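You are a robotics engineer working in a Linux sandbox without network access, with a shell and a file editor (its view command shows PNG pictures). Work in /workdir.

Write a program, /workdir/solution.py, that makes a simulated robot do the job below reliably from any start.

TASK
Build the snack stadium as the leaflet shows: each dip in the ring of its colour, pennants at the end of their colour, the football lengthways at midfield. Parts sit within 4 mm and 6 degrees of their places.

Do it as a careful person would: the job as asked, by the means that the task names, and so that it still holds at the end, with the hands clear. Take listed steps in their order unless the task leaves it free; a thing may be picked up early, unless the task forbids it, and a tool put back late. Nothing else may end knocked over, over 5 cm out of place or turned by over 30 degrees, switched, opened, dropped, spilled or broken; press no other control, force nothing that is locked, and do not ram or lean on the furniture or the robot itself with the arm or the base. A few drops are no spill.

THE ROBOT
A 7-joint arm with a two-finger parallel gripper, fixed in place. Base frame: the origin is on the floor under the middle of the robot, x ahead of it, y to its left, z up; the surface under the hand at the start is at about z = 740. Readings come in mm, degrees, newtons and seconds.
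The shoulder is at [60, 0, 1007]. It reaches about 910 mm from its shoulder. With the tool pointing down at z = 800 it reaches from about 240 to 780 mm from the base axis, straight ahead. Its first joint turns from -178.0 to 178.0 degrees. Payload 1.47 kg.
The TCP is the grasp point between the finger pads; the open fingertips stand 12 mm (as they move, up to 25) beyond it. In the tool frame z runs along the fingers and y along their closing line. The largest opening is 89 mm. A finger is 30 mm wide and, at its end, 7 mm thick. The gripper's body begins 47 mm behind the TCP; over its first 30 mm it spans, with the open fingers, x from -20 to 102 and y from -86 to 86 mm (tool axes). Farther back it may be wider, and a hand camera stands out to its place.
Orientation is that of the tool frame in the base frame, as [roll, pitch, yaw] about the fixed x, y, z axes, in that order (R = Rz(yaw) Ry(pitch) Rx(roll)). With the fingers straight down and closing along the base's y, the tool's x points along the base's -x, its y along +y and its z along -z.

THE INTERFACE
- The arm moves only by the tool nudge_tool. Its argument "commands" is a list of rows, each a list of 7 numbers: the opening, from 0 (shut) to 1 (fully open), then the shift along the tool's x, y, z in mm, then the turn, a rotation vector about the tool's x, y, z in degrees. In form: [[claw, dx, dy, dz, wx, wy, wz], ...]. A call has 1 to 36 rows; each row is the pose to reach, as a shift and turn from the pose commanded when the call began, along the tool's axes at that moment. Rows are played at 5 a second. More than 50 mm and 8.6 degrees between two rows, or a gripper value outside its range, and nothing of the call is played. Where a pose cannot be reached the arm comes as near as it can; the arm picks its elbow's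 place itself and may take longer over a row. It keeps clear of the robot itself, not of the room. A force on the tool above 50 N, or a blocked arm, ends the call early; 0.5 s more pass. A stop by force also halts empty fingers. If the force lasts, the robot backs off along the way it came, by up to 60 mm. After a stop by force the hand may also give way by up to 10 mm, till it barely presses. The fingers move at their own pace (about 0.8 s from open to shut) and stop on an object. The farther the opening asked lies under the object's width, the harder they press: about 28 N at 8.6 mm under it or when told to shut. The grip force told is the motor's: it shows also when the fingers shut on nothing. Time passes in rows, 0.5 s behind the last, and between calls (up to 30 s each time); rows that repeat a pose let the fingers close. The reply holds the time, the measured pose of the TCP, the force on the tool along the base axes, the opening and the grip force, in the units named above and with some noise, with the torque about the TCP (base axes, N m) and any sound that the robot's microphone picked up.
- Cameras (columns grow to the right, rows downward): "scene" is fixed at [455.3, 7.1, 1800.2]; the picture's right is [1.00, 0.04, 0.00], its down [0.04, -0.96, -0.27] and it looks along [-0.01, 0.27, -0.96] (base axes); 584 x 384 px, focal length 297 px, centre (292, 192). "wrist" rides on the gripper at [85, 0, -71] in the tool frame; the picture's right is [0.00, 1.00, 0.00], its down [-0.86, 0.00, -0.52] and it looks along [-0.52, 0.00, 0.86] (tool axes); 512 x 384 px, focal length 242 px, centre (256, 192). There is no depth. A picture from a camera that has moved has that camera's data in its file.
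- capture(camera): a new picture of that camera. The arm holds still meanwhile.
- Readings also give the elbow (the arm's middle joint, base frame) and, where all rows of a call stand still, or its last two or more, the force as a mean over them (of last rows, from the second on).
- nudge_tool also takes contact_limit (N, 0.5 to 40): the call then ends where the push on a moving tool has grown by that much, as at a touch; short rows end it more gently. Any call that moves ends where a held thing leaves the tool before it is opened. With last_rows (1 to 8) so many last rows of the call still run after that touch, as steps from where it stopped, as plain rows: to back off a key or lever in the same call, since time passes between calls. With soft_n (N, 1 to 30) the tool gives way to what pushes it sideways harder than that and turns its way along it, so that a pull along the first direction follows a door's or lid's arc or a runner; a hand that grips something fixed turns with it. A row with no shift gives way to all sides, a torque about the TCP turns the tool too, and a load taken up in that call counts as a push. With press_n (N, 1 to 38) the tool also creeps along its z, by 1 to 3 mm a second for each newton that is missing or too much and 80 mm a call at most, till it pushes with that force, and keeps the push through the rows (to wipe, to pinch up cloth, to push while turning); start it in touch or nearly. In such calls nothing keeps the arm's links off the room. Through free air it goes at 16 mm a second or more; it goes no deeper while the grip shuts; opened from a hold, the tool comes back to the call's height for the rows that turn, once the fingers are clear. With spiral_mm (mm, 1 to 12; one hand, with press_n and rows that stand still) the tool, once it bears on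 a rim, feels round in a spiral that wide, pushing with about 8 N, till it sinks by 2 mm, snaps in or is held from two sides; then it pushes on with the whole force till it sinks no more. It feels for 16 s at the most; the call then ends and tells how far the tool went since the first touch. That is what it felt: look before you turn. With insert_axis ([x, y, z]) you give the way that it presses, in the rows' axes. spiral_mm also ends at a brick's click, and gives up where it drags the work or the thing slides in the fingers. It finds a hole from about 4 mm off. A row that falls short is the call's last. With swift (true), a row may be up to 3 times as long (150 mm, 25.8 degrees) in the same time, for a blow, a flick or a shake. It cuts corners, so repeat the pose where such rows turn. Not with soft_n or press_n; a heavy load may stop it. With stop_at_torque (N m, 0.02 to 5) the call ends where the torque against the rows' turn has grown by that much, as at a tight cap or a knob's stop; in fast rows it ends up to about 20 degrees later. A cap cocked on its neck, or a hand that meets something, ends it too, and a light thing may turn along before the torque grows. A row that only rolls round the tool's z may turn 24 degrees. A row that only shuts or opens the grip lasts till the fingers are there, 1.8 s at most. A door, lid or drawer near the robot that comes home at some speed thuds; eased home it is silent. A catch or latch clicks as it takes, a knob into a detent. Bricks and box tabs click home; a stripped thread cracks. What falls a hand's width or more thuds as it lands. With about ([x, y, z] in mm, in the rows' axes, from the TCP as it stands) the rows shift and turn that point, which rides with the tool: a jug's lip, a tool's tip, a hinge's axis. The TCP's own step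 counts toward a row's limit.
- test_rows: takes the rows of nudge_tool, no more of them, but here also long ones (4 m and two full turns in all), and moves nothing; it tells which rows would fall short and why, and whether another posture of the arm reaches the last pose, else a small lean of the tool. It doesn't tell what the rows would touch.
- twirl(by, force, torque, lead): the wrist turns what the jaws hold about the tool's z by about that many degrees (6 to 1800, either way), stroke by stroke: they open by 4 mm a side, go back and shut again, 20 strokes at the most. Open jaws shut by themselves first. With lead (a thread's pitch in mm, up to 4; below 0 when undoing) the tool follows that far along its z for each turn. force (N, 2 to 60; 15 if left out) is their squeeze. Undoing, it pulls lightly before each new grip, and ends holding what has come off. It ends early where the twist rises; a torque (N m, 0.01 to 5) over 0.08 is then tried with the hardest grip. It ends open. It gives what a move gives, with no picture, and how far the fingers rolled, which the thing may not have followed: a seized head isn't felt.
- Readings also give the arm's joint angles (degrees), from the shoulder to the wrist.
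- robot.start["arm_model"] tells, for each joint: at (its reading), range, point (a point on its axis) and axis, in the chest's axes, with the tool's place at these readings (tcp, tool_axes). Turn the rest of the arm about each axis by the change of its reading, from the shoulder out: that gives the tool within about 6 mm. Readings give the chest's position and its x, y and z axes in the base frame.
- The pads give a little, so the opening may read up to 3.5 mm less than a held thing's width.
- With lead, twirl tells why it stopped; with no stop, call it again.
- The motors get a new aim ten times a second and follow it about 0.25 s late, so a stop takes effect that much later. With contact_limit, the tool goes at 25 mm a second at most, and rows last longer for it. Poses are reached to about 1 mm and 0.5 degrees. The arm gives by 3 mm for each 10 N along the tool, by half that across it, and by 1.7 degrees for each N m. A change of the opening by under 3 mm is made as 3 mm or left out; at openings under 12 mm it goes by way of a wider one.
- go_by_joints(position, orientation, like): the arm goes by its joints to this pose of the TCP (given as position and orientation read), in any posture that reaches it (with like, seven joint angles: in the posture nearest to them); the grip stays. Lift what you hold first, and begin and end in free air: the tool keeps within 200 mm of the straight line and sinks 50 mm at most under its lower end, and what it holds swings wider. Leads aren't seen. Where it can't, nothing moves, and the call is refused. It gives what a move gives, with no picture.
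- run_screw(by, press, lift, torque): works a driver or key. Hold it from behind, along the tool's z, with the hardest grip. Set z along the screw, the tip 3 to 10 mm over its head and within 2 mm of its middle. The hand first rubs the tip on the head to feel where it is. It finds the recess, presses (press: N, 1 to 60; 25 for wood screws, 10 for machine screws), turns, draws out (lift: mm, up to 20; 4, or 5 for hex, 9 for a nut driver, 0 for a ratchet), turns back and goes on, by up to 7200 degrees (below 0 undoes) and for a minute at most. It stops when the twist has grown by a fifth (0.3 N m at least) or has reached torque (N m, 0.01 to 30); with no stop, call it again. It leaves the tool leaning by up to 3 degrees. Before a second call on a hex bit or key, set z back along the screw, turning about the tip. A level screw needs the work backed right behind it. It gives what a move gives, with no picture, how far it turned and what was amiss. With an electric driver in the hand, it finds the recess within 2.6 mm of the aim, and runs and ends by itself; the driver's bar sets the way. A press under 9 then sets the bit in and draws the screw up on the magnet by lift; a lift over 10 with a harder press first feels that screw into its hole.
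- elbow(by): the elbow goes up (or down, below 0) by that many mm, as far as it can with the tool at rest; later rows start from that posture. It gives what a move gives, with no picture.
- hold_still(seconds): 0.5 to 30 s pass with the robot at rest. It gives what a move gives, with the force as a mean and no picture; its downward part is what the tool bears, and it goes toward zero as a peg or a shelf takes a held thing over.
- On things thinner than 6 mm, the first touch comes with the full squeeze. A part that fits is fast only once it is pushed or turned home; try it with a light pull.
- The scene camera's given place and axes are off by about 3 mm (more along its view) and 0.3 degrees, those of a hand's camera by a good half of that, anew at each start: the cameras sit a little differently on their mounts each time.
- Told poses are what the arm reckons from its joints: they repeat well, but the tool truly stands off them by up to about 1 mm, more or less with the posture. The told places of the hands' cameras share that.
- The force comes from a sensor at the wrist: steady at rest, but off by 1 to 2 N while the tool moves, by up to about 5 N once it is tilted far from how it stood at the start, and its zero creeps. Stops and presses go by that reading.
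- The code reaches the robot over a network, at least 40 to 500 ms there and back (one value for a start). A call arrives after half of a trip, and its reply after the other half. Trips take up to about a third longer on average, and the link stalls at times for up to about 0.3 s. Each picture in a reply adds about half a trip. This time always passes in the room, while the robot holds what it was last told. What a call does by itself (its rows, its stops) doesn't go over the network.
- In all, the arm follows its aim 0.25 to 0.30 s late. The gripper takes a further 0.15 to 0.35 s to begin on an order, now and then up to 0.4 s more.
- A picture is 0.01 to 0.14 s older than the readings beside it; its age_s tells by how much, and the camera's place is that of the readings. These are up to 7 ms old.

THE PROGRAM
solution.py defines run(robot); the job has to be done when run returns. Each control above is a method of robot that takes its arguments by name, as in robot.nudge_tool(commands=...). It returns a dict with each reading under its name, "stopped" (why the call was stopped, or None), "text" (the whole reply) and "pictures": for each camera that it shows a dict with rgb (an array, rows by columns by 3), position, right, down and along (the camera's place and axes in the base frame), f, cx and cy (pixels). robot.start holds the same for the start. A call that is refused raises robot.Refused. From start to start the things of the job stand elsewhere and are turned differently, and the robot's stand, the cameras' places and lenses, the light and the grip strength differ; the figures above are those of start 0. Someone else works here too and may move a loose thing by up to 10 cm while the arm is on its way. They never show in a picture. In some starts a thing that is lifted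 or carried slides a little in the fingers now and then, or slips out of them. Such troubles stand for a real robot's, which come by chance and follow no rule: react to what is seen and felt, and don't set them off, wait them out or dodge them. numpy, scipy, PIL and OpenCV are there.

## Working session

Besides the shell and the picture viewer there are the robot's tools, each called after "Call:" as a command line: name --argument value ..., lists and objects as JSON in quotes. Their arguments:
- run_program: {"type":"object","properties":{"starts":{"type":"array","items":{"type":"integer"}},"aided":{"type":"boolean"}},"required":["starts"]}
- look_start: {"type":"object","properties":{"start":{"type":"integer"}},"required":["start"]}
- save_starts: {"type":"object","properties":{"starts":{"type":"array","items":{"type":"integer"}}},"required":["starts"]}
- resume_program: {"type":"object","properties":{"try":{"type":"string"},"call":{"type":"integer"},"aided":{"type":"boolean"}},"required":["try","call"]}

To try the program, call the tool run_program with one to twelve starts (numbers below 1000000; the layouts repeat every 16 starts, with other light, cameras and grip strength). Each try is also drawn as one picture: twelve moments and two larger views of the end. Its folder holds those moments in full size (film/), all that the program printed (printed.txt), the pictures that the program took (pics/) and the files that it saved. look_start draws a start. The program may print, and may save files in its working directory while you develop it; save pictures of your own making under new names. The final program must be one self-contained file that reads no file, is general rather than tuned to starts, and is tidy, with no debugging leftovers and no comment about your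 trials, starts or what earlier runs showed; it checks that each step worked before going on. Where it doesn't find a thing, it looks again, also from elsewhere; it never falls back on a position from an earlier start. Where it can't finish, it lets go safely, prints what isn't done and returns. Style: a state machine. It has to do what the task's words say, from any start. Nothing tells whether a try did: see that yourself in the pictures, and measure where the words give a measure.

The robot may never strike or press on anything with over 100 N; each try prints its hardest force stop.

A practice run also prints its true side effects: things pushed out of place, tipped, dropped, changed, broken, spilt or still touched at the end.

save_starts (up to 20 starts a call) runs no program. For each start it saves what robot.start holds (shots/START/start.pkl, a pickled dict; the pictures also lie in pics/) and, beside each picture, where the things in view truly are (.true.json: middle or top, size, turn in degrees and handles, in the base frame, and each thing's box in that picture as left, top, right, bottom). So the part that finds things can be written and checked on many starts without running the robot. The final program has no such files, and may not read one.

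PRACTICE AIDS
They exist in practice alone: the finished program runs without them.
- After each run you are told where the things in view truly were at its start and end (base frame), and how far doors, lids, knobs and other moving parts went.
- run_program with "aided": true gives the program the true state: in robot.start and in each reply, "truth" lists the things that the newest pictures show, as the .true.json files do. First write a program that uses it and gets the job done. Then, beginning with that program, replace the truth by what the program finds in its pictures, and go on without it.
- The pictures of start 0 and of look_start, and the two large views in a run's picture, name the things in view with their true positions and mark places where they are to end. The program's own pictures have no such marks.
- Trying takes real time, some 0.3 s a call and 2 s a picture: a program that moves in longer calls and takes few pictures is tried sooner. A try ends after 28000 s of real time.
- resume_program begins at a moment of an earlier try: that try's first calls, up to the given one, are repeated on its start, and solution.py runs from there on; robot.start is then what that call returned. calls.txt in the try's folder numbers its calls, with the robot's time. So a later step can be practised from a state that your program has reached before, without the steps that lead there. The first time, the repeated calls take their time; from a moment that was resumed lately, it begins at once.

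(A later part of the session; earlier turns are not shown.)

```bash
cd /workdir && cat src/d_parts.py src/e_hunt.py
```

```text
# ---------------------------------------------------------------- parts and their places

FLIP = turn("x", 180)
PADS = (0, 0, 12)


@dataclass(eq=False)
class Grip:
    tool: np.ndarray
    width: float
    cost: float
    makeshift: bool = False


@dataclass(eq=False)
class Pinch:
    """A spot of a part that may come between the pads, however it lies. Line has its y along the closing line."""
    line: np.ndarray
    width: float
    cost: float
    skew: float = 0             # how far along the line's z the two touched spots lie off it


def grips(width, heights, tilts, yaws=(0,), xs=(0,), cost=0.0):
    """Grips from above, the preferred values first. Tilt raises the camera's side about the closing line."""
    return [Grip(turn("z", yaw) @ shift(x, 0, height) @ FLIP @ about(PADS, turn("y", tilt)), width,
                 cost + 0.7 * i + 0.6 * j + 0.3 * k + 1.5 * n)
            for i, height in enumerate(heights) for j, tilt in enumerate(tilts)
            for k, x in enumerate(xs) for n, yaw in enumerate(yaws)]


def pinches(width, lines, zs, xs=(0,), ys=(0,), cost=0.0):
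    return [Pinch(shift(*point) @ line, width, cost + 0.3 * i) for line in lines for i, point in enumerate(lattice(xs, ys, zs))]


def wall_pinches():
    """By its faces, by its long edges, or across those edges at a slant."""
    slanted = [Pinch(shift(0, 0, WALL_HEIGHT / 2) @ turn("x", 90 + side * np.degrees(roll)), WALL_HEIGHT * np.cos(roll) + 6 * np.sin(roll),
                     6 * roll, WALL_HEIGHT / 2 * np.sin(roll) - 3 * np.cos(roll)) for roll in (0.3, 0.5) for side in (1, -1)]
    return pinches(6, [ACROSS_Y], (47, 11, 53, 5)) + pinches(WALL_HEIGHT, [ACROSS_Z], [WALL_HEIGHT / 2]) + slanted


@dataclass(eq=False)
class Kind:
    name: str
    shape: Shape
    period: int                 # it looks the same after this turn; 0 for a round thing
    cell: float = 2             # the grid on which it is searched
    stands: float = 0           # height of its foot over the table as it is supplied
    grips: list = field(default_factory=list)
    pinches: list = field(default_factory=list)
    rests: tuple = ()           # ways to lay it on the table, each with the regrips still needed to stand it up
    entry: float = 0            # how far over its seat it first meets what takes it
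    squeeze: float = 12         # how far under its width the jaws are asked to shut
    press: float = 6            # the push that counts as a touch
    wobble: float = 0.3         # how freely it turns about the upright between the pads
    tolerance: float = 3.5      # how far off its place it may seem and still be left

    @property
    def turns(self):
        return [turn("z", angle) for angle in range(0, 360, self.period or 15)]

    @property
    def twins(self):
        """Turns that leave its outline as it is, so that only its marks tell them apart."""
        if self is FOOTBALL:
            return [about((0, 0, FOOTBALL_AXIS), turn("x", angle)) for angle in range(0, 360, 6)]
        return [np.eye(4)] + [about(self.shape.middle[:3, 3], FLIP)] * bool(self.shape.marks)


TILTS = (0, 10, 20, 28, 35, 42, -10, -20)
ACROSS_X, ACROSS_Y, ACROSS_Z = turn("z", 90), np.eye(4), turn("x", 90)
UPRIGHT = ((0, np.eye(4)),)
ON_SIDE = ((1, turn("y", 90)), (1, turn("y", -90)))
ON_FACE = ((2, turn("x", 90)), (2, turn("x", -90)))

BOARD = Kind("board", board_shape(), 360, cell=8)
LEAFLET = Kind("leaflet", leaflet_shape(), 360, cell=8)
HOLDER = Kind("pennant holder", holder_shape(), 180, cell=3)
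RACK_BAY = rack_bay_shape()
DIPS = {colour: Kind(colour + " dip", dip_shape(colour), 0, entry=6, squeeze=5, press=4,
                     grips=grips(50, (35, 39), (0, 10, 20, 30, -10)), rests=UPRIGHT + ON_SIDE,
                     pinches=pinches(49, [ACROSS_Y], (27, 22)) + pinches(35.5, [ACROSS_Z], [18], cost=2)) for colour in RINGS}
GOAL = Kind("goal post", goal_shape(), 180, entry=12.4, rests=UPRIGHT + ON_SIDE,
            grips=grips(12, (72, 78), TILTS, yaws=(90,)) + grips(64, (80, 88), TILTS, cost=5),
            pinches=pinches(9, [ACROSS_Y, ACROSS_X], (36, 30, 42)) + pinches(28, [ACROSS_Y, ACROSS_X], [12], cost=1)
            + pinches(64, [ACROSS_Y], [65], xs=(3, -3), cost=1) + pinches(12, [ACROSS_X], [65], cost=1))
FOOTBALL = Kind("football", football_shape(), 180, entry=1, squeeze=5.4, press=3, wobble=2, tolerance=2.3,
                grips=grips(43.4, (29, 32), (0, 10, 20, 30, -10)),
                rests=[(abs(roll) / 60, turn("x", roll)) for roll in (0, 60, -60, 120, -120)],
                pinches=pinches(43.4, [turn("x", roll) for roll in range(0, 180, 10)], [FOOTBALL_AXIS]))
TOWER = Kind("tower", tower_shape(), 90, entry=30.3, grips=grips(36, (66, 73), TILTS), rests=UPRIGHT + ON_SIDE,
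             pinches=pinches(36, [ACROSS_Y], (45, 30, 58, 17)) + pinches(75, [ACROSS_Z], [37.5], cost=2))
LONG_WALL = Kind("long wall", wall_shape(137.6), 180, cell=3, stands=8, entry=TOWER_HEIGHT, rests=ON_FACE, pinches=wall_pinches(),
                 grips=grips(6, (54, 58, 62, 66), (22, 15, 30, 5, 42, -15, -25), xs=(20, 12)))
SHORT_WALL = Kind("short wall", wall_shape(97.6), 180, cell=3, stands=8, entry=TOWER_HEIGHT, rests=ON_FACE, pinches=wall_pinches(),
                  grips=grips(6, (54, 58, 62, 65), (8, 15, 0, 25, 40, -15, -25), xs=(15, 20, 26)))
SCOREBOARD = Kind("scoreboard", scoreboard_shape(), 180, entry=14, tolerance=2.3, grips=grips(22, (50, 56), TILTS),
                  rests=UPRIGHT + ON_SIDE + ON_FACE,
                  pinches=pinches(22, [ACROSS_Y], (36, 24), xs=(0, 20, -20)) + pinches(54, [ACROSS_Z], [27], xs=(0, 15, -15)))
PENNANTS = {colour: Kind(colour + " pennant", pennant_shape(colour), 360, stands=6, entry=23, wobble=4,
                         grips=grips(12.2, (79, 85), TILTS, yaws=(0, 180)), rests=ON_FACE,
                         pinches=pinches(12, [turn("z", roll) for roll in range(0, 180, 6)], (50, 44, 38, 70, 25)))
            for colour in ("blue", "orange")}
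WALLS = (LONG_WALL, SHORT_WALL)


@dataclass(eq=False)
class Slot:
    step: int
    kind: Kind
    seat: np.ndarray
    attempts: int = 0

    def __str__(self):
        return "the {} at ({:.0f}, {:.0f}) on the board".format(self.kind.name, *self.seat[:2, 3])


def leaflet_steps():
    """Every part's seat on the board, whose x runs from the blue end to the orange one, in the leaflet's order."""
    slots = [Slot(2, DIPS[colour], shift(x, y, DECK + 0.5)) for colour, (x, y) in RINGS.items()]
    slots += [Slot(3, GOAL, shift(x, y, DECK + 0.5)) for x, y in GOAL_PEGS]
    slots += [Slot(4, FOOTBALL, shift(0, 0, DECK + 0.5))]
    slots += [Slot(5, TOWER, shift(x, y, DECK)) for x, y in CORNERS]
    slots += [Slot(6, LONG_WALL, shift(0, y, DECK)) for y in (110, -110)]
    slots += [Slot(6, SHORT_WALL, flat(x, 0, DECK, 90)) for x in (150, -150)]
    slots += [Slot(7, SCOREBOARD, shift(0, 110, DECK + WALL_HEIGHT - SCOREBOARD.entry))]
    for x, y in CORNERS:
        kind = PENNANTS["orange" if x > 0 else "blue"]
        slots.append(Slot(8, kind, flat(x, y, DECK + TOWER_HEIGHT - kind.entry, 0 if x > 0 else 180)))
    return slots
# ---------------------------------------------------------------- finding a part that has tumbled

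VIEWPOINTS = unit(np.array([(np.sqrt(1 - z * z) * np.cos(2.4 * k), np.sqrt(1 - z * z) * np.sin(2.4 * k), z)
                            for k, z in enumerate(np.linspace(-0.995, 0.995, 200))], np.float32))
EDGE_POINTS, COAT_POINTS = 40, 24


@lru_cache(None)
def aspects(shape):
    """What shows of the thing from each of the viewpoints: edge points, the same moved along their edges, and coated spots."""
    random, points, coats = np.random.default_rng(0), [], []
    for direction in VIEWPOINTS:
        eye = shape.middle[:3, 3] + 330 * direction
        edges, along = shape.outline(eye)
        shown = np.flatnonzero(~hidden(edges, eye, [(shape, np.eye(4))], -0.2) & (abs(along @ direction) < 0.9))
        shown = shown[np.linspace(0, len(shown) - 1, EDGE_POINTS).astype(int)]
        around = unit(np.cross(direction, np.eye(3)))[:, None] * np.array([-1.5, 1.5])[:, None]
        inner = np.all([hidden(shape.skin + side - 200 * direction, eye + 1e4 * direction, [(shape, np.eye(4))], 0) for side in around.reshape(-1, 3)], 0)
        front = ~hidden(shape.skin, eye, [(shape, np.eye(4))], -0.2)
        weights = front * (0.05 + inner)
        spots = shape.skin[random.choice(len(weights), COAT_POINTS, p=weights / weights.sum())]
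        points.append(np.r_[edges[shown], edges[shown] + along[shown], spots])
        coats.append(np.searchsorted(list(shape.coats.values())[1:], spots[:, 2]))
    return np.pad(points, ((0, 0), (0, 0), (0, 1)), constant_values=1).transpose(0, 2, 1).astype(np.float32), np.array(coats)


class Hunt:
    """Rates many poses of one thing at once, by its edges and its coats in several pictures."""

    def __init__(self, shape, pictures, known, terrain):
        self.shape, self.pictures, self.terrain, self.layers = shape, pictures, terrain, []
        corners = shape.corners[ConvexHull(shape.corners).vertices]
        self.probes = np.r_[corners[::len(corners) // 25 + 1], shape.skin[::len(shape.skin) // 25 + 1]]
        for picture in pictures:
            free = picture.clear.copy()
            for other, at in known:
                for corners, _ in other.solids:
                    if apply(inv(picture.camera) @ at, corners)[:, 2].min() > 20:
                        cv2.fillConvexPoly(free, cv2.convexHull(picture.project(apply(at, corners)).round().astype(np.int32)), 0)
            free = cv2.erode(free, np.ones((3, 3)))
            tensor = edge_tensor(picture.image)
            edges = tensor[..., :2] * (free / (cv2.GaussianBlur(tensor[..., 2], (0, 0), 1) + 150))[..., None]
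            coats = [likeness(picture.tints, paint) * free for paint in shape.coats]
            self.layers.append(np.dstack([free, edges, *coats]).astype(np.float32))

    def focus(self, blur):
        self.maps = [cv2.GaussianBlur(layers, (0, 0), blur).reshape(-1, layers.shape[2]) for layers in self.layers]

    def rate(self, poses):
        points, coats = aspects(self.shape)
        poses, n = poses.astype(np.float32), EDGE_POINTS
        middles = (poses @ self.shape.middle[:, 3].astype(np.float32))[:, :3]
        edge, coat, seen = np.zeros((3, len(poses)), np.float32)
        for picture, maps in zip(self.pictures, self.maps):
            aspect = (((picture.eye.astype(np.float32) - middles)[:, None] @ poses[:, :3, :3])[:, 0] @ VIEWPOINTS.T).argmax(1)
            q = (picture.lens @ inv(picture.camera)[:3]).astype(np.float32) @ poses @ points[aspect]
            u, v = (q[:, k] / np.maximum(q[:, 2], 1) for k in (0, 1))
            du, dv = u[:, n:2 * n] - u[:, :n], v[:, n:2 * n] - v[:, :n]
            height, width = picture.clear.shape
            cells = ((v + 0.5).clip(0, height - 1).astype(np.int32) * width + (u + 0.5).clip(0, width - 1).astype(np.int32)) * maps.shape[1]
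            free, cosine, sine = (maps.take(cells[:, :n] + k) for k in range(3))
            edge += (((dv * dv - du * du) * cosine - 2 * du * dv * sine) / (du * du + dv * dv + 1e-6)).mean(1)
            coat += maps.take(cells[:, 2 * n:] + 3 + coats[aspect]).mean(1)
            seen += free.mean(1)
        return edge.clip(0) * (coat + 0.05 * seen) / (seen + 1) ** 2

    def scattered(self, random, count, point, spread):
        """Poses all round the point: lying on the table, or dropped in any turn onto what stands there."""
        rests, chances = self.shape.rests
        askew = random.random(count) < 0.45
        steps = np.zeros((count, 6))
        steps[:, :2], steps[:, 5] = point[:2] + random.normal(0, spread, (count, 2)), random.uniform(-180, 180, count)
        poses = twists(steps) @ rests[random.choice(len(rests), count, p=chances)]
        poses[askew] = poses[askew] @ twists(random.normal(0, 1, (askew.sum(), 6)) * (0, 0, 0, 30, 30, 30))
        poses = poses @ inv(self.shape.middle)
        on_table, on_top = (-gaps.min(1) for gaps in self.clearances(poses))
        poses[:, 2, 3] += on_table + (on_top - on_table) * random.uniform(-0.7, 1.7, count).clip(0, 1)
        return poses

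    def clearances(self, poses):
        """How high points of the thing are over the table, and over what stands on it."""
        points = self.probes @ poses[:, :3, :3].transpose(0, 2, 1) + poses[:, None, :3, 3]
        i, j = np.moveaxis(self.terrain.cells(points), -1, 0)
        return points[..., 2] - self.terrain.floor, points[..., 2] - self.terrain.maps[0][i, j] + 1

    def worth(self, poses):
        """The rating, less for poses that sink into the table or hang over everything."""
        over_table, over_all = (gaps.min(1) for gaps in self.clearances(poses))
        return self.rate(poses) / (1 + (over_table.clip(None, 0) / 4) ** 2 + (over_all.clip(0) / 12) ** 2)

    def candidates(self, point, spread, most=12):
        """Distinct likely poses near the point: the best of many random ones, each bettered by small random steps."""
        random, middle = np.random.default_rng(len(self.pictures)), self.shape.middle
        size = norm(apply(inv(middle), self.shape.corners), axis=1).max()
        poses = np.concatenate([self.scattered(random, 10000, point, spread) for _ in range(5 + int(spread / 4))])
        for blur, count, stride, rounds in ((2.5, 4000, 4, 12), (1.8, 1200, 3, 25), (1.0, 300, 1.5, 40)):
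            self.focus(blur)
            scores = np.concatenate([self.worth(part) for part in np.array_split(poses, len(poses) // 4000 + 1)])
            best = np.argsort(-scores)[:count]
            poses, scores = poses[best], scores[best]
            for _ in range(rounds):
                steps = random.normal(0, stride, (count, 6)) * (random.random((count, 6)) < 0.5) * np.repeat([1, 90 / size], 3)
                tried = poses @ middle @ twists(steps) @ inv(middle)
                tried_scores = self.worth(tried)
                better = tried_scores > scores
                poses[better], scores[better] = tried[better], tried_scores[better]
        chosen = []
        for at in poses[np.argsort(-scores)]:
            if len(chosen) < most and all(self.shape.unlike(at, other) > 4 for other in chosen):
                chosen.append(at)
        return chosen
```

```bash
cd /workdir && cat src/e_world.py
```

```text
# ---------------------------------------------------------------- what stands where

NOMINAL_TABLE = 740.0
ON_TABLE = (4, 4, 0.6, 0.15, 0.15, 5)


class Thing:
    """One thing. Its pose is kept relative to the board once it stands on it, and is None while it is lost."""

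    def __init__(self, kind):
        self.kind, self.shape = kind, kind.shape
        self.base = self.local = self.last_seen = self.slot = None
        self.unsure = False

    @property
    def at(self):
        return self.local if self.base is None or self.local is None else self.base.last_seen @ self.local

    @property
    def seen(self):
        return self.last_seen if self.at is None else self.at

    @property
    def centre(self):
        return self.seen[:3] @ self.shape.middle[:, 3]

    @property
    def tumbled(self):
        return self.at[2, 2] < np.cos(np.radians(9))

    def put(self, at, base=None, unsure=False):
        self.base, self.last_seen, self.unsure = base, at, unsure
        self.local = at if base is None else inv(base.last_seen) @ at

    def lose(self):
        self.last_seen = self.seen
        self.base = self.local = self.slot = None
        self.unsure = False


class Terrain:
    """The height of everything on the table, grown by each of three margins."""

    CELL, HALF, MARGINS = 2, 800, (2, 6, 14)

    def __init__(self, bodies, middle, floor):
        self.corner, self.floor = middle[:2] - self.HALF, floor
        heights = np.zeros((2 * self.HALF // self.CELL,) * 2, np.float32)
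        for shape, at in bodies:
            for corners, planes in shape.solids:
                cells = self.cells(apply(at, corners))
                grid = lattice(*(range(low, high + 1) for low, high in zip(cells.min(0), cells.max(0))))
                planes = planes @ inv(at)
                slack = 1.0 - (grid * self.CELL + self.corner) @ planes[:, :2].T - planes[:, 3]
                rising = planes[:, 2] > -1e-3
                top = (slack[:, rising] / planes[rising, 2].clip(1e-3)).min(1)
                foot = (slack[:, ~rising] / planes[~rising, 2]).max(1, initial=-1e9)
                keep = top > np.maximum(foot, floor)
                np.maximum.at(heights, tuple(grid[keep].astype(int).T), top[keep] - 1.0)
        self.maps = [np.maximum(cv2.dilate(heights, cv2.getStructuringElement(cv2.MORPH_ELLIPSE, (margin + 1,) * 2)) + margin, floor + 1)
                     for margin in self.MARGINS]

    def cells(self, points):
        return np.round((points[..., :2] - self.corner) / self.CELL).astype(int).clip(0, 2 * self.HALF // self.CELL - 1)

    def rise(self, points):
        """How far the points would have to rise to keep each margin."""
        i, j = self.cells(points).T
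        return [(heights[i, j] - points[:, 2]).max() for heights in self.maps]


class World:
    def __init__(self, slots, middle):
        self.middle, self.ground = middle, shift(*middle)
        self.board, self.rack, self.footprints = Thing(BOARD), [], []
        kinds = sorted((slot.kind for slot in slots), key=lambda kind: -np.ptp(kind.shape.corners, axis=0).max())
        self.things = [self.board, Thing(LEAFLET), Thing(HOLDER)] + [Thing(kind) for kind in kinds]

    @property
    def table(self):
        return self.ground[2, 3]

    def level(self, T, height=0.0):
        """The pose, set upright at this height over the table."""
        T = inv(self.ground) @ T
        return self.ground @ flat(T[0, 3], T[1, 3], height, bearing(T[:3, 0]))

    def standing(self, thing, at):
        """The nearest pose in which the thing stands upright on the table or as it is supplied."""
        return self.level(at, min((0, thing.kind.stands), key=lambda z: abs(self.table + z - at[2, 3])))

    def bodies(self, *without):
        return self.rack + [(thing.shape, thing.at) for thing in self.things if thing.at is not None and thing not in without]

    def terrain(self, *without):
        ghosts = [(thing.shape, thing.last_seen) for thing in self.lost() if thing.last_seen is not None and thing not in without]
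        return Terrain(self.bodies(*without) + ghosts, self.middle, self.table)

    def free_spots(self, terrain, shoulder, most=6):
        """Roomy spots within easy reach, each with a cost. Only the table between the things found on it counts as safe."""
        grid = self.middle[:2] + lattice(span(-600, 600, 15), span(-600, 600, 15))
        sides = ConvexHull(np.concatenate(self.footprints)[:, :2]).equations
        grid = grid[(grid @ sides[:, :2].T + sides[:, 2]).max(1) < -25]
        empty = (terrain.maps[0] < self.table + 1.5).astype(np.uint8)
        room = terrain.CELL * cv2.distanceTransform(empty, cv2.DIST_L2, 5)[tuple(terrain.cells(grid).T)]
        costs = 0.06 * (100 - room).clip(0) + 0.015 * (abs(norm(grid - shoulder[:2], axis=1) - 470) - 70).clip(0)
        spots = []
        for i in np.argsort(costs):
            if len(spots) < most and all(norm(grid[i] - spot) > 70 for _, spot in spots):
                spots.append((costs[i], grid[i]))
        return spots

    def lost(self):
        return [thing for thing in self.things if thing.at is None]

    def overlaps(self, shape, at):
        points = apply(at, shape.skin[::3])
        return any((other.depth(apply(inv(there), points)) > -2).mean() > 0.35 for other, there in self.bodies())

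    def measure(self, thing, start, pictures, spread=ON_TABLE, reaches=(5, 3, 2, 1.5, 1.5), prior=None):
        """Fit the thing in the pictures; returns the fit and how well its paint matches there."""
        others = self.bodies(thing)
        found = fit(thing.shape, start, pictures, spread, others, reaches=reaches, prior=prior)
        if found.support < 0.75 and found.count >= 25 and 2 <= spread[0] <= 5:
            moves = start @ scatter(x=2 * spread[0], y=2 * spread[1], yaw=4 * bool(thing.kind.period)) @ inv(start)
            start = seek(thing.shape, start if prior is None else prior, pictures, moves, others)
            other = fit(thing.shape, start, pictures, spread, others, reaches=(2.5, 1.5, 1.5))
            found = other if other.support > found.support + 0.1 else found
        return found, paint_match(thing.shape, found.at, pictures, others)

    def find(self, things, pictures, middle, half):
        """Search the pictures for these lost things, within a square around middle."""
        sweeps = {}
        for kind in dict.fromkeys(thing.kind for thing in things):
            wanted = [thing for thing in things if thing.kind is kind]
            sweep = sweeps.setdefault(kind.cell, Sweep(pictures, middle, half, kind.cell))
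            rest = shift(0, 0, self.table + kind.stands)
            spread = ON_TABLE if kind.cell < 4 else (16, 16, 3, 0.6, 0.6, 20)
            ranked = []
            for score, start in sweep.candidates(kind.shape, rest, kind.period, 2 * len(wanted) + 4):
                if self.overlaps(kind.shape, start):
                    continue
                start = self.level(start, kind.stands)
                if kind in PENNANTS.values():
                    start = max((start @ turn("z", yaw) for yaw in range(0, 360, 10)),
                                key=lambda T: paint_match(kind.shape, T, pictures))
                found, paint = self.measure(wanted[0], start, pictures, spread, (kind.cell + 2, 4, 3, 2, 1.5))
                if found.support > 0.42 and found.support * paint > 0.19:
                    ranked.append((score * found.support * paint, found.at))
            for _, at in sorted(ranked, key=lambda entry: -entry[0]):
                if wanted and not self.overlaps(kind.shape, at):
                    wanted.pop().put(self.level(at, kind.stands))
                    self.footprints.append(apply(at, kind.shape.corners[kind.shape.corners[:, 2] < 3] if kind not in WALLS else [(0, 0, 0)]))
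                    if kind in WALLS and len(self.rack) < 4:
                        self.rack.append((RACK_BAY, self.level(at)))

    def hunt(self, thing, pictures, point, spread, guess=None):
        """The thing's pose around the point, however it lies, or None. A guess settles what the marks leave open."""
        shape, others = thing.shape, self.bodies(thing)
        known = [(other.shape, other.at) for other in self.things
                 if other.at is not None and other is not thing and other.kind not in (BOARD, HOLDER)]
        hunt = Hunt(shape, pictures, known, self.terrain(thing))

        def best_of(starts):
            fits = [fit(shape, start, pictures, (4, 4, 4, 5, 5, 5), others, start @ shape.middle, (3, 2, 1.5, 1.5)) for start in starts]
            worths = hunt.worth(np.array([found.at for found in fits]))
            return max(zip(fits, worths), key=lambda pair: pair[0].support ** 3 * pair[1] * min(pair[0].count, 300))

        found, _ = best_of(hunt.candidates(point, spread) + ([] if guess is None else [guess]))
        lengthways = np.eye(3)[np.ptp(shape.corners, axis=0).argmax()]
        found, worth = best_of([found.at @ shift(*mm * lengthways) for mm in (-8, -4, 0, 4, 8)])
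        if found.support < 0.5 or found.count < 60 or worth < 0.07:
            return None
        at = max((found.at @ twin for twin in thing.kind.twins),
                 key=lambda at: mark_match(shape, at, pictures, others) + (0 if guess is None else 0.05 * at[:3, 2] @ guess[:3, 2]))
        standing, over_table = self.standing(thing, at), apply(inv(self.ground) @ at, shape.corners)[:, 2].min()
        return standing if max(gap(standing, at)) < 4 else raised(at, -over_table * (over_table < 2))

    def anchor(self, picture):
        """Correct the picture's camera pose by where the board shows in it."""
        found, _ = self.measure(self.board, self.board.at, [picture], (2, 2, 2, 0.3, 0.3, 0.5))
        if found.support > 0.5:
            picture.camera = self.board.at @ inv(found.at) @ picture.camera

    def unmoved(self, thing, pictures):
        """Whether the pictures fail to show that the thing has left its place."""
        found = fit(thing.shape, thing.at, pictures, (1.5, 1.5, 1, 0.3, 0.3, 1.5), self.bodies(thing), reaches=(2.5, 1.5))
        return found.count < 25 or found.support > 0.45

    def confirm(self, thing, pictures):
        """Refresh where the thing stands. False where the pictures show that it is gone, None where they can't tell."""
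        standing = self.standing(thing, thing.at)
        if thing.base is not None:
            found, paint = self.measure(thing, thing.at, pictures, (0.6, 0.6, 0.3, 0.2, 0.2, 1.5), (2.5, 1.5, 1.5))
        elif max(gap(standing, thing.at)) < 4 or not thing.kind.grips:
            found, paint = self.measure(thing, thing.at, pictures, prior=standing)
        else:
            found, paint = fit(thing.shape, thing.at, pictures, (1, 1, 0.3, 0.5, 0.5, 1), self.bodies(thing), shift(*thing.centre)), 1
        if found.count < 25:
            return None
        if found.support < 0.4:
            return False if found.support < 0.25 or paint < 0.3 else None
        thing.put(found.at, thing.base)
        return True
```

```bash
cd /workdir && cat src/f_arm.py src/g_plan.py
```

```text
# ---------------------------------------------------------------- the arm

FULL_OPENING = 89.0
WRIST_BEHIND, WRIST_ASIDE, ARM_LENGTH = 247.0, 76.0, 648.0


class Interrupted(Exception):
    """A move ended before its goal."""


def eased(curve, mm, degrees):
    """Poses along curve(0..1) that start and end gently and lie no farther apart than this."""
    probes = [curve(s) for s in np.linspace(0, 1, 17)]
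    steps = np.array([gap(a, b) for a, b in zip(probes, probes[1:])]) / (mm, degrees)
    way = np.r_[0, np.cumsum(steps.max(1) + 1e-6)]
    t = np.linspace(0, 1, int(np.ceil(1.5 * way[-1])) + 1)[1:]
    return [curve(s) for s in np.interp(way[-1] * (t - np.sin(2 * np.pi * t) / (4 * np.pi)), way, np.linspace(0, 1, 17))]


def straight(start, goal, mm=30, degrees=6):
    step = untwist(inv(start) @ goal)
    return eased(lambda s: start @ twist(s * step), mm, degrees)


def spaced(start, poses):
    """The poses, with more between those that lie too far apart for a row."""
    result = []
    for a, b in zip([start] + poses, poses):
        step = untwist(inv(a) @ b)
        count = int(max(norm(step[:3]) / 47, norm(step[3:]) / 7.7)) + 1
        result += [a @ twist(step * (k + 1) / count) for k in range(count)]
    return result


class Arm:
    def __init__(self, robot):
        self.robot = robot
        self.read(robot.start)
        self.aim, self.claw, self.idle = self.at, self.opening, self.force
        self.shoulder = robot.start["chest position"] + np.array(robot.start["arm_model"]["point"][1]) @ np.array(robot.start["chest axes"])
        self.told_mount = inv(self.at) @ told_camera(robot.start["pictures"]["wrist"])
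        self.mount = np.eye(4)

    def read(self, reply):
        self.at = pose(reply["position"], Rotation.from_euler("xyz", reply["orientation"], degrees=True).as_matrix())
        self.opening, self.stopped = reply["opening"], reply["stopped"]
        self.force, self.torque = np.array(reply["ft_force"]), np.array(reply["ft_torque"])

    def rows(self, poses):
        """The poses as rows from the aim; their rotation vectors run on smoothly past a half turn."""
        steps = [np.zeros(6)]
        for T in poses:
            step = untwist(inv(self.aim) @ T)
            other = np.r_[step[:3], step[3:] - 360 * unit(step[3:])]
            steps.append(min(step, other, key=lambda option: norm(option - steps[-1])))
        return [[float(np.clip(self.claw / FULL_OPENING, 0, 1)), *step.tolist()] for step in steps[1:]]

    def play(self, poses, touch=None):
        """Run through the poses. Returns whether a push of touch newtons ended the move."""
        limits, poses = {} if touch is None else {"contact_limit": touch}, spaced(self.aim, poses)
        while poses:
            count = next((i for i, T in enumerate(poses[:36]) if i and gap(self.aim, T)[1] > 165), 36)
            part, poses = poses[:count], poses[count:]
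            self.read(self.robot.nudge_tool(commands=self.rows(part), **limits))
            if touch and "as much as was asked" in (self.stopped or ""):
                way = [a @ twist(s * untwist(inv(a) @ b)) for a, b in zip([self.aim] + part, part) for s in np.linspace(0, 1, 16)]
                self.aim = min(way, key=lambda T: np.hypot(*gap(T, self.at)))
                return True
            distance, angle = gap(self.at, part[-1])
            if self.stopped or distance > 8 or angle > 3:
                self.aim = self.at
                raise Interrupted(self.stopped or "the arm fell short")
            self.aim = part[-1]
        return False

    def press(self, newtons, seconds):
        """Creep straight down till the push is this strong, and give way to what pushes sideways."""
        rows = self.rows([self.aim] * int(min(5 * seconds, 36)))
        self.read(self.robot.nudge_tool(commands=rows, press_n=newtons, insert_axis=(-self.aim[2, :3]).tolist(),
                                        soft_n=1 + min(float(norm(self.idle[:2])), 2)))
        self.aim = self.at

    def settle(self, poses):
        """Run through the poses in free air and come to rest; the reading then trims the reckoned aim."""
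        self.play(poses + poses[-1:] * 3)
        error, self.idle = untwist(inv(self.aim) @ self.at), self.force
        self.aim = self.aim @ twist(error * (1.0 if norm(error[:3]) > 1.5 else 0.4))

    def rest(self):
        self.play([self.aim] * 3)

    def set_jaws(self, opening):
        self.claw = opening
        self.play([self.aim] * 4)

    def look(self):
        """A wrist picture, placed by the hand's own reading so that what is seen and what is done agree."""
        shot = self.robot.capture(camera="wrist")["pictures"]["wrist"]
        tool = pose(self.at[:3, 3], (told_camera(shot) @ inv(self.told_mount))[:3, :3])
        return Picture(shot, tool @ self.told_mount @ self.mount, tool, self.opening)

    def polar(self, T):
        """Azimuth, radius and height about the shoulder, spin from the outward direction, and the hand's lean."""
        hand, offset = T @ FLIP, T[:3, 3] - self.shoulder
        lean = swing(hand[2, :3], UP)
        spin = wrap(bearing((hand @ inv(lean))[:3, 0]) - bearing(offset))
        return np.r_[bearing(offset), norm(offset[:2]), T[2, 3], spin, untwist(lean)[3:5]]

    def unpolar(self, q):
        return flat(*self.shoulder[:2], q[2], q[0]) @ flat(q[1], 0, 0, q[3]) @ twist(np.r_[0, 0, 0, q[4:], 0]) @ FLIP

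    def slack(self, T):
        """How much reach is to spare at this pose."""
        d = apply(inv(T), self.shoulder) + (0, 0, WRIST_BEHIND)
        return ARM_LENGTH - np.hypot(d[2], norm(d[:2]) - WRIST_ASIDE)

    def wrist_room(self, T):
        """How much room is to spare between the wrist and the robot's own column."""
        return (apply(T, (0, 0, -WRIST_BEHIND)) - self.shoulder)[:2] @ unit((T[:3, 3] - self.shoulder)[:2]) - 150

    def route(self, start, goal, terrain, points, lowest):
        """Up, round the shoulder and down, so that the points (tool frame) pass over everything."""
        a, b = self.polar(start), self.polar(goal)
        s = np.linspace(0, 1, 41)
        needs = []
        for q in a + np.outer(s, b - a):
            placed = apply(self.unpolar(q), points)
            needs.append(q[2] + max(0, terrain.rise(placed)[-1] + 8, lowest - placed[:, 2].min()))
        needs = np.maximum(needs, np.maximum(np.r_[needs[1:], 0], np.r_[0, needs[:-1]]))
        heights = np.minimum(np.maximum.accumulate(needs), np.maximum.accumulate(needs[::-1])[::-1])
        heights = (heights - abs(s - s[:, None]) * max(gap(start, goal)[0], 100)).max(1)

        def over(t):
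            q = a + t * (b - a)
            q[2] = np.interp(t, s, heights)
            return self.unpolar(q)

        return straight(start, over(0)) + eased(over, 42, 7.5) + straight(over(1), goal)

    def reaches(self, poses):
        """Whether the robot says that it can follow these poses."""
        chosen = [poses[round(i)] for i in np.linspace(0, len(poses) - 1, min(36, len(poses)))]
        try:
            return not self.robot.test_rows(commands=self.rows(chosen)).get("would fall short")
        except self.robot.Refused:
            return False
# ---------------------------------------------------------------- choosing a grip

FACINGS = [turn("y", angle) @ turn("z", spin) for angle in range(0, 360, 15) for spin in (0, 180)]
WALL_LEAN = 7.0


@dataclass
class Stance:
    """How the hand stands to a thing: which of the thing's like sides it faces, its lean, and its opening."""
    cost: float
    turned: np.ndarray
    lean: np.ndarray
    opening: float
    back: float = 0             # how far the open hand has to draw back along its fingers before it can rise


@dataclass
class Plan:
    cost: float
    thing: Thing
    slot: Slot
    grip: Grip
    pick: Stance
    place: Stance
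    rest: np.ndarray = None     # where the part is to be put down, if not in its seat


def crowding(terrain, tool, grip, opening):
    """The cost of having the hand here, both open and shut; infinite where it would touch something."""
    rise = np.max([terrain.rise(apply(tool, hand_shape(round(w)).skin)) for w in (opening, grip.width)], 0)
    return np.inf if rise[0] > 0 else 4.0 * (rise[1] > 0) + 1.0 * (rise[2] > 0)


def slant(tool):
    """The cost of holding the hand this far from upright."""
    degrees = np.degrees(np.arccos(np.clip(-tool[2, 2], -1, 1)))
    return 0.004 * max(0, degrees - 35) ** 2 if degrees < 87 else np.inf


def stances(arm, terrain, at, turns, grip, leans=(0,)):
    """The two best ways to have this grip on a thing at this pose, which may be turned in any of these ways."""
    options = []
    for turned in turns:
        for angle in leans if slant(at @ turned @ grip.tool) < np.inf else ():
            lean = about(PADS, turn("x", angle))
            tool = at @ turned @ grip.tool @ lean
            slack = min(arm.slack(tool), arm.slack(shift(0, 0, 130) @ tool))
            if slack < 8:
                continue
            _, radius, _, spin, *_ = arm.polar(tool)
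            if abs(spin) < 170 and arm.wrist_room(tool) > -40:
                cost = slant(tool) + 0.6 * abs(angle) + 0.08 * max(0, 35 - slack) + 0.05 * max(0, -arm.wrist_room(tool))
                cost += 0.004 * abs(spin) + 0.08 * max(0, abs(spin) - np.interp(radius, [200, 320], [40, 125]))
                openings = [min(grip.width + room + 0.6 * abs(angle), FULL_OPENING) for room in (20, 14, 9)]
                options.append(min((Stance(cost + 0.8 * i + crowding(terrain, tool, grip, opening), turned, lean, opening)
                                    for i, opening in enumerate(openings)), key=lambda stance: stance.cost))
            break
    return sorted((stance for stance in options if stance.cost < np.inf), key=lambda stance: stance.cost)[:2]


def grazes(shape, held, opening, margin):
    """Whether the hand comes this near to a part that stands so in the tool frame."""
    return hand_shape(round(opening)).depth(apply(held, shape.skin)).max() > -margin


def drawn_back(terrain, shape, at, tool, opening):
    """How far the open hand has to draw back along its fingers before it can rise clear of the part; None if it can't."""
    for back in range(0, 90, 8):
        T = tool @ shift(0, 0, -back)
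        if grazes(shape, inv(T) @ at, opening, 1) or terrain.rise(apply(T, hand_shape(round(opening)).skin))[0] > 0:
            return None
        if not any(grazes(shape, inv(raised(T, mm)) @ at, opening, 3) for mm in range(8, 200, 6)):
            return back
    return None


def plans(arm, world, thing, slots):
    """Ways to take the thing to one of the slots with one of its own grips."""
    terrain, kind = world.terrain(thing), thing.kind
    for grip in kind.grips:
        picks = stances(arm, terrain, thing.at, kind.turns, grip, (0, 4, -4, 8, -8, 12, -12, 16, -16))
        for slot in slots if picks else ():
            for pick, place in product(picks, stances(arm, terrain, world.board.at @ slot.seat, kind.turns, grip)):
                yield Plan(grip.cost + pick.cost + place.cost + 3 * slot.attempts, thing, slot, grip, pick, place)


def makeshift_grips(terrain, thing):
    """Every pinch from every side, with as much of the pads on the part as the fingertips' room allows."""
    for turned, pinch in product(thing.kind.turns, thing.kind.pinches):
        at, tip = thing.at @ turned, fingertip(pinch.width)
        slope, tips = abs((at @ pinch.line)[2, 1]), lattice([-15, 15], np.outer((1, -1), pinch.width / 2 + np.array([0, 7])).ravel(), [tip])
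        for facing in FACINGS if slope < 0.65 else ():
            rising, skew = (at @ pinch.line @ facing)[2, :3], pinch.skew * facing[2, :3] * np.sign(facing[2, 2])
            for share in (0, 0.4, 0.65, 0.8, 0.9) if rising[2] < -0.25 else ():
                tool = pinch.line @ facing @ shift(*skew) @ shift(15 * share * np.clip(4 * rising[0], -1, 1), 0, 11 * (1 - share) - tip)
                if terrain.rise(apply(at @ tool, tips))[0] <= 0:
                    yield turned, Grip(tool, pinch.width, pinch.cost + 10 * slope + 4 * share, True)


def leaning_places(arm, world, terrain, kind, slots):
    """A wall can be stood on end against a tower, where one of its own grips gets at it."""
    onward = sorted(((grip.cost + place.cost, grip) for grip, slot in product(kind.grips, slots)
                     for place in stances(arm, terrain, world.board.at @ slot.seat, kind.turns, grip)[:1]), key=lambda pair: pair[0])
    foot = shift(26 + (DECK + TOWER_HEIGHT) * np.tan(np.radians(WALL_LEAN)), 0, 0.4) @ turn("y", -WALL_LEAN)
    for (_, on_end), yaw in product(ON_SIDE, (90, -90)):
        stood, places = foot @ flat(0, 0, kind.shape.corners[:, 0].max(), yaw) @ on_end @ inv(kind.shape.middle), []
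        for x, y in CORNERS:
            for outward in (bearing((x, 0)), bearing((0, y))):
                at = world.board.at @ flat(x, y, 0, outward) @ stood
                costs = (cost + pick.cost for cost, grip in onward for pick in stances(arm, terrain, at, kind.turns, grip))
                places += [(0.5 * cost, at, None) for cost in islice(costs, 1)]
        yield 0, places


def resting_places(arm, world, terrain, kind, slots):
    """Groups of (cost, pose, slot) in which a part may be put down; each comes with the regrips that it leaves to do."""
    if kind in WALLS:
        yield from leaning_places(arm, world, terrain, kind, slots)
    if kind in PENNANTS.values():
        yield 0, [(3.0 * bool(yaw), world.board.at @ slot.seat @ turn("z", yaw), slot) for slot in slots for yaw in range(0, 360, 20)]
    spots = world.free_spots(terrain, arm.shoulder)
    for regrips, lying in kind.rests:
        lying = lying @ inv(kind.shape.middle)
        poses = [(cost, world.level(flat(*spot, 0, yaw), -apply(lying, kind.shape.corners)[:, 2].min()) @ lying)
                 for cost, spot in spots for yaw in range(0, 360, 30)]
        yield regrips, [(cost + 4 * max(0, at[:2, 2] @ unit(at[:2, 3] - arm.shoulder[:2])), at, None) for cost, at in poses]


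def rightings(arm, world, thing, slots):
    """Ways to take a part that lies anyhow, and to put it down so that it is nearer to standing; the likeliest come first."""
    terrain, kind = world.terrain(thing), thing.kind
    groups = [(regrips, [place for place in places if terrain.rise(apply(raised(place[1], 2), kind.shape.skin))[0] <= 0 or place[2]])
              for regrips, places in resting_places(arm, world, terrain, kind, slots)]
    options = [(8 + 12 * regrips + grip.cost + 5 * abs((places[0][1] @ grip.tool)[2, 1]), turned, grip, places)
               for turned, grip in makeshift_grips(terrain, thing) for regrips, places in groups if places]
    options = [(cost + slant(thing.at @ turned @ grip.tool) + slant(places[0][1] @ grip.tool), cost, turned, grip, places)
               for cost, turned, grip, places in options]
    for guess, cost, turned, grip, places in sorted(options, key=lambda option: option[0]):
        lowest = apply(places[0][1] @ grip.tool, hand_shape(round(grip.width)).corners)[:, 2].min()
        picks = stances(arm, terrain, thing.at, [turned], grip) if guess < np.inf and lowest > world.table + 1 else []
        if picks and not grazes(kind.shape, inv(grip.tool), grip.width + 4, 0.5):
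            found = []
            for extra, at, slot in places:
                seat = at if slot is None else world.board.at @ slot.seat
                found += [Plan(cost + picks[0].cost + extra + place.cost, thing, slot or slots[0], grip, picks[0], place, None if slot else at)
                          for place in stances(arm, terrain, seat, [inv(seat) @ at], grip)]
            yield from sorted(found, key=lambda plan: plan.cost)[:3]
```

```bash
cd /workdir && sed -n 1,300p src/h_job.py
```

```text
# ---------------------------------------------------------------- the job

OVER_ALL, CARRY_HEIGHT = 128.0, 40.0
ALL_ROUND = ((-100, (-5, 10)), (-45, (55, 42, -5)), (0, (-5, 10, 35)), (45, (55, 42, -5)), (100, (-5, 10)))
FROM_ABOVE = tuple((spin, (20, 35, 0)) for spin in (-100, -35, 35, 100))
MOST_ATTEMPTS = 8
MOST_MISHAPS = 20


class State(Enum):
    SURVEY = auto()
    CALIBRATE = auto()
    LOCATE = auto()
    CHOOSE = auto()
    SEARCH = auto()
    EXAMINE = auto()
    APPROACH = auto()
    GRASP = auto()
    CARRY = auto()
    ALIGN = auto()
    INSERT = auto()
    RELEASE = auto()
    VERIFY = auto()
    RECOVER = auto()
    SET_DOWN = auto()
    INSPECT = auto()
    FINISH = auto()
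    END = auto()


class Job:
    def __init__(self, robot):
        self.arm = Arm(robot)
        self.slots = leaflet_steps()
        scene = told_camera(robot.start["pictures"]["scene"])
        middle = apply(scene, (0, 0, (NOMINAL_TABLE - scene[2, 3]) / scene[2, 2]))
        self.world = World(self.slots, middle)
        self.plan = self.held = self.source = None
        self.surveys = self.searches = self.inspections = self.mishaps = self.tries = 0
        self.calibrated, self.pictures, self.failed_picks = False, [], []

    def work(self, state=State.SURVEY):
        while state is not State.END:
            try:
                state = getattr(self, state.name.lower())()
            except (Interrupted, self.arm.robot.Refused) as reason:
                print("Interrupted in {}: {}".format(state.name, reason))
                self.mishaps += 1
                if state in (State.APPROACH, State.GRASP):
                    self.failed_picks.append(self.pick_pose())
                state = State.RECOVER if self.mishaps < MOST_MISHAPS else State.FINISH if self.mishaps < MOST_MISHAPS + 3 else State.END
        self.report()

    # ---- helpers

    def open_slots(self):
        return [slot for slot in self.slots if not any(thing.slot is slot for thing in self.world.things)]

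    def bulk(self):
        """Points on the hand and on what it holds, in the tool frame."""
        points = hand_shape(round(max(self.arm.claw, self.arm.opening))).skin
        return points if self.held is None else np.r_[points, apply(self.held, self.plan.thing.shape.skin)]

    def terrain(self):
        return self.world.terrain(*([] if self.held is None else [self.plan.thing]))

    def headroom(self):
        """How high over the table to move: low with a load, unless something stands unseen."""
        return OVER_ALL if self.held is None or self.world.lost() else CARRY_HEIGHT

    def above(self, T, terrain):
        """The pose, raised till hand and load are over everything."""
        points = apply(T, self.bulk())
        return raised(T, max(0, terrain.rise(points)[-1] + 8, self.world.table + self.headroom() - points[:, 2].min()))

    def way_to(self, goal, over=None):
        terrain, lowest = self.terrain(), self.world.table + (over or self.headroom())
        return self.arm.route(self.arm.aim, self.above(goal, terrain), terrain, self.bulk(), lowest)

    def travel(self, goal, over=None):
        self.arm.settle(self.way_to(goal, over))

    def lower(self, goal, touch=5):
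        """Go straight to the goal where nothing should be in the way."""
        if self.arm.play(straight(self.arm.aim, goal, 12), touch):
            raise Interrupted("something is in the way")
        self.arm.settle([goal])

    def view(self, point, spin, tilt, distance):
        """A tool pose from which the wrist camera sees the point clear of the fingers."""
        heading = bearing(point - self.arm.shoulder) + spin
        tool = flat(*point, heading) @ FLIP @ turn("y", tilt)
        return tool @ shift(*-self.arm.told_mount[:3, 3] - distance * unit(np.array([-0.4, 0, 0.92])))

    def look_around(self, point, distance, views=ALL_ROUND):
        """Pictures of the point from those of the views that the arm can take."""
        arm, pictures = self.arm, []
        arm.set_jaws(FULL_OPENING)
        for spin, tilts in sorted(views, reverse=bool(arm.polar(arm.aim)[3] > 0)):
            for tilt in tilts:
                way = self.way_to(self.view(point, spin, tilt, distance))
                if arm.slack(way[-1]) > 5 and arm.wrist_room(way[-1]) > 0 and arm.reaches(way):
                    arm.settle(way)
                    pictures.append(arm.look())
                    break
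        return pictures

    def watch(self, picture, point):
        """Check the board and the loose things around the point; what is gone becomes lost."""
        for thing in self.world.things:
            wanted = thing.at is not None and thing.base is None and thing.kind is not LEAFLET
            if wanted and not (self.held is not None and thing is self.plan.thing):
                near = norm(apply(thing.at, thing.shape.corners)[:, :2] - point[:2], axis=1).min() < 170
                if near and (thing is self.plan.thing or not self.world.unmoved(thing, [picture])):
                    if self.world.confirm(thing, [picture]) is False:
                        thing.lose()

    def pick_pose(self, plan=None):
        plan = plan or self.plan
        return plan.thing.seen @ plan.pick.turned @ plan.grip.tool @ plan.pick.lean

    def options(self, things, slots):
        """Plans in the order in which to try them: a part that has tumbled comes first, and a pick that has failed late."""
        arm, world = self.arm, self.world

        def ranked(*sources):
            return sorted(chain(*sources), key=lambda plan: plan.cost + 6 * sum(max(gap(T, self.pick_pose(plan))) < 10 for T in self.failed_picks))

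        seats = {thing: [slot for slot in slots if slot.kind is thing.kind] for thing in things}
        for thing in things:
            if thing.tumbled:
                yield from ranked(plans(arm, world, thing, seats[thing]), islice(rightings(arm, world, thing, seats[thing]), 60))[:60]
        upright = [thing for thing in things if not thing.tumbled]
        yield from ranked(*(plans(arm, world, thing, seats[thing]) for thing in upright))[:25]
        for thing in upright:
            yield from ranked(islice(rightings(arm, world, thing, seats[thing]), 30))

    def feasible(self):
        """Whether the hand gets round the part at both ends of the plan, and the arm can follow."""
        arm, world, plan = self.arm, self.world, self.plan
        terrain, shape = world.terrain(plan.thing), plan.thing.shape
        pick, place = self.pick_pose(), self.target() @ plan.grip.tool
        if plan.grip.makeshift or plan.thing.tumbled:
            plan.pick.back = drawn_back(terrain, shape, plan.thing.at, pick, plan.pick.opening)
        if plan.grip.makeshift:
            plan.place.back = drawn_back(terrain, shape, self.target(), place, plan.place.opening)
        if plan.pick.back is None or plan.place.back is None:
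            return False
        hand, lowest = hand_shape(round(plan.pick.opening)).skin, world.table + OVER_ALL
        return arm.reaches(arm.route(arm.aim, pick, terrain, hand, lowest) + arm.route(pick, place, terrain, hand, lowest))

    def built_in(self, kind, point):
        """The part of this kind that sits nearest to the point."""
        placed = [thing for thing in self.world.things if thing.kind is kind and thing.slot]
        return min(placed, key=lambda thing: norm(thing.at[:2, 3] - point[:2]))

    def bearers(self):
        """The parts that are to take the held one."""
        kind, seat = self.plan.slot.kind, self.world.board.at @ self.plan.slot.seat
        if kind in WALLS:
            return [self.built_in(TOWER, apply(seat, (x, 0, 0))) for x in (-130, 130)]
        if kind is SCOREBOARD:
            return [self.built_in(LONG_WALL, seat[:3, 3])]
        return [self.built_in(TOWER, seat[:3, 3])] if kind in PENNANTS.values() else []

    def target(self):
        """Where the held part is to end, going by where its bearers really stand."""
        if self.plan.rest is not None:
            return self.plan.rest @ self.plan.place.turned
        kind, seat = self.plan.slot.kind, self.world.board.at @ self.plan.slot.seat
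        bearers = [inv(seat) @ thing.at for thing in self.bearers()]
        if kind in WALLS:
            a, b = (min(apply(T, circle(11, TOWER_HEIGHT, n=4)), key=lambda p: abs(p[0])) for T in bearers)
            seat = seat @ flat(*(a + b)[:2] / 2, 0, bearing(b - a))
        elif kind is SCOREBOARD:
            seat = seat @ shift(0, apply(bearers[0], (0, 0, WALL_HEIGHT))[1], 0)
        elif bearers:
            seat = seat @ shift(*apply(bearers[0], (0, 0, TOWER_HEIGHT))[:2], 0)
        return seat @ self.plan.place.turned

    def place_pose(self, height=0.0):
        return raised(self.target(), height) @ inv(self.held)

    def misplacement(self, thing, slot):
        """How far (mm, degrees) the thing's middle is from where it should be."""
        seat, middle = self.world.board.at @ slot.seat, thing.shape.middle
        turns = thing.kind.turns if thing.kind.period else [turn("z", bearing((inv(seat) @ thing.at)[:3, 0]))]
        return min((gap(seat @ turned @ middle, thing.at @ middle) for turned in turns), key=lambda errors: errors[1])

    def gripping(self):
        return abs(self.arm.opening - self.plan.grip.width) < 3 + 1.5 * self.plan.grip.makeshift

    def check_grip(self):
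        if not self.gripping():
            raise Interrupted("the {} is not in the hand".format(self.plan.thing.kind.name))

    def measure_held(self, picture):
        """Correct the part's place in the hand where it has slid or twisted. A wall, seen edge on, doesn't show that."""
        kind, expected = self.plan.thing.kind, picture.tool @ self.held
        if kind not in WALLS:
            frame, sunk = shift(*expected[:3, 3]), seek(kind.shape, expected, [picture], raised(scatter(z=9), -5))
            kept, slid = (fit(kind.shape, start, [picture], (0.4, 0.4, z, 0.2, 0.2, kind.wobble), frame=frame, reaches=(2.5, 1.5, 1.5))
                          for start, z in ((expected, 0.4), (sunk, 1.5)))
            has_slid = slid.support > max(kept.support + 0.08, 0.35) and abs(slid.at[2, 3] - expected[2, 3]) > 2.5
            step = untwist(inv(expected) @ (slid if has_slid else kept).at)
            self.held = self.held @ flat(0, 0, step[2] * has_slid, step[5] * (abs(step[5]) > 1.5))
        if self.plan.grip.makeshift:
            found = fit(kind.shape, picture.tool @ self.held, [picture], (1.5, 0.4, 1.5, 1, 5, 1), frame=picture.tool @ shift(*PADS))
            self.held = inv(picture.tool) @ found.at if found.support > 0.5 else self.held
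        self.plan.thing.put(picture.tool @ self.held)

    def give_up_part(self):
        """Turn the plan into one that returns the held part to where it was taken from."""
        plan = self.plan
        plan.rest, plan.place, self.tries = self.source @ inv(plan.pick.turned), plan.pick, 0
        return State.CARRY

    # ---- states

    def survey(self):
        """Look the whole table over, from other places each time, for whatever is lost."""
        arm, world = self.arm, self.world
        self.surveys += 1
        offset = (0, 9, -9)[self.surveys % 3 - 1]
        side = np.sign(arm.polar(arm.aim)[0] - bearing(world.middle - arm.shoulder))
        stations = [(450, 33, 415, a) for a in (40, 13, -13, -40)] + [(640, 33, 415, a) for a in (-46, -23)]
        stations += [(805, 62, 525, -12), (640, 33, 415, 0), (805, 62, 525, 12), (640, 33, 415, 23), (640, 33, 415, 46)]
        arm.set_jaws(FULL_OPENING)
        self.pictures = []
        for radius, tilt, distance, azimuth in stations:
            spot = flat(*arm.shoulder[:2], world.table, bearing(world.middle - arm.shoulder) + side * azimuth + offset)
            self.travel(self.view(apply(spot, (radius, 0, 0)), 0, tilt, distance), over=275)
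            self.pictures.append(arm.look())
        if self.calibrated:
            return State.LOCATE
        world.find([thing for thing in world.lost() if thing.kind in (BOARD, LEAFLET)], self.pictures, world.middle, 600)
        if world.board.at is not None:
            return State.CALIBRATE
        return State.SURVEY if self.surveys < 4 else State.FINISH

    def calibrate(self):
        """Learn the wrist camera's true mount and the table's plane from views of the board."""
        arm, world = self.arm, self.world
        pictures, fits = [], []
        for spin, tilt, distance in ((-130, 0, 255), (-45, 22, 225), (45, 0, 255), (130, 22, 225), (0, 10, 225)):
            self.travel(self.view(apply(world.board.at, (0, 0, DECK)), spin, tilt, distance))
            pictures.append(arm.look())
            fits.append(world.measure(world.board, world.board.at, pictures[-1:], (5, 5, 5, 1, 1, 2))[0])
            if fits[-1].support < 0.5:
                world.board.lose()
                return State.SURVEY if self.surveys < 4 else State.FINISH
        arm.mount, world.ground = calibrate(pictures, fits)
        world.board.put(world.ground)
        self.pictures += pictures
        for picture in self.pictures:
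            picture.camera = picture.camera @ arm.mount
        self.calibrated = True
        return State.LOCATE

    def locate(self):
        """Find in the survey's pictures whatever is lost."""
        world = self.world
        for thing in world.things:
            if thing.at is not None and thing.base is None and world.confirm(thing, self.pictures) is False:
                thing.lose()
        world.find(world.lost(), self.pictures, world.middle, 600)
        if world.lost() and self.surveys < 2 or world.board.at is None and self.surveys < 4:
            return State.SURVEY
        for thing in world.lost():
            found = world.hunt(thing, self.pictures, world.middle, 250) if thing.kind.grips and world.board.at is not None else None
            if found is not None:
                thing.put(found, unsure=True)
        return State.FINISH if world.board.at is None else State.CHOOSE

    def search(self):
        """Look for a lost thing around where it was, standing or lying, and then everywhere."""
        world = self.world
        self.searches += 1
        thing = next(thing for thing in world.lost() if thing.last_seen is not None)
        point = np.r_[thing.centre[:2], world.table]
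        pictures = self.look_around(point, 330)
        thing.last_seen = None
        world.find(world.lost(), pictures, point, 150 + norm(thing.shape.corners, axis=1).max())
        for spread in (70, 170) if thing.kind.grips else ():
            found = world.hunt(thing, pictures, point, spread, thing.at)
            if found is not None:
                thing.put(found, unsure=True)
                break
        return State.SURVEY if thing.at is None else State.CHOOSE

    def examine(self):
        """Look closely, also at its ends, how a part lies that was found again or put down by the way."""
        world = self.world
        thing = next(thing for thing in world.things if thing.unsure)
        views, heading = list(ALL_ROUND), bearing(thing.at[:3, 2]) - bearing(thing.centre - self.arm.shoulder)
        for spin in (wrap(heading), wrap(heading + 180)) if thing.tumbled and thing.kind is TOWER else ():
            views.append((spin, (-20, -8)) if abs(spin) < 110 else (wrap(spin + 180), (64, 52)))
        pictures = self.look_around(thing.centre, 300 if thing.kind in WALLS else 240, views)
        found = world.hunt(thing, pictures, thing.centre, 25, thing.at)
        if found is None:
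```

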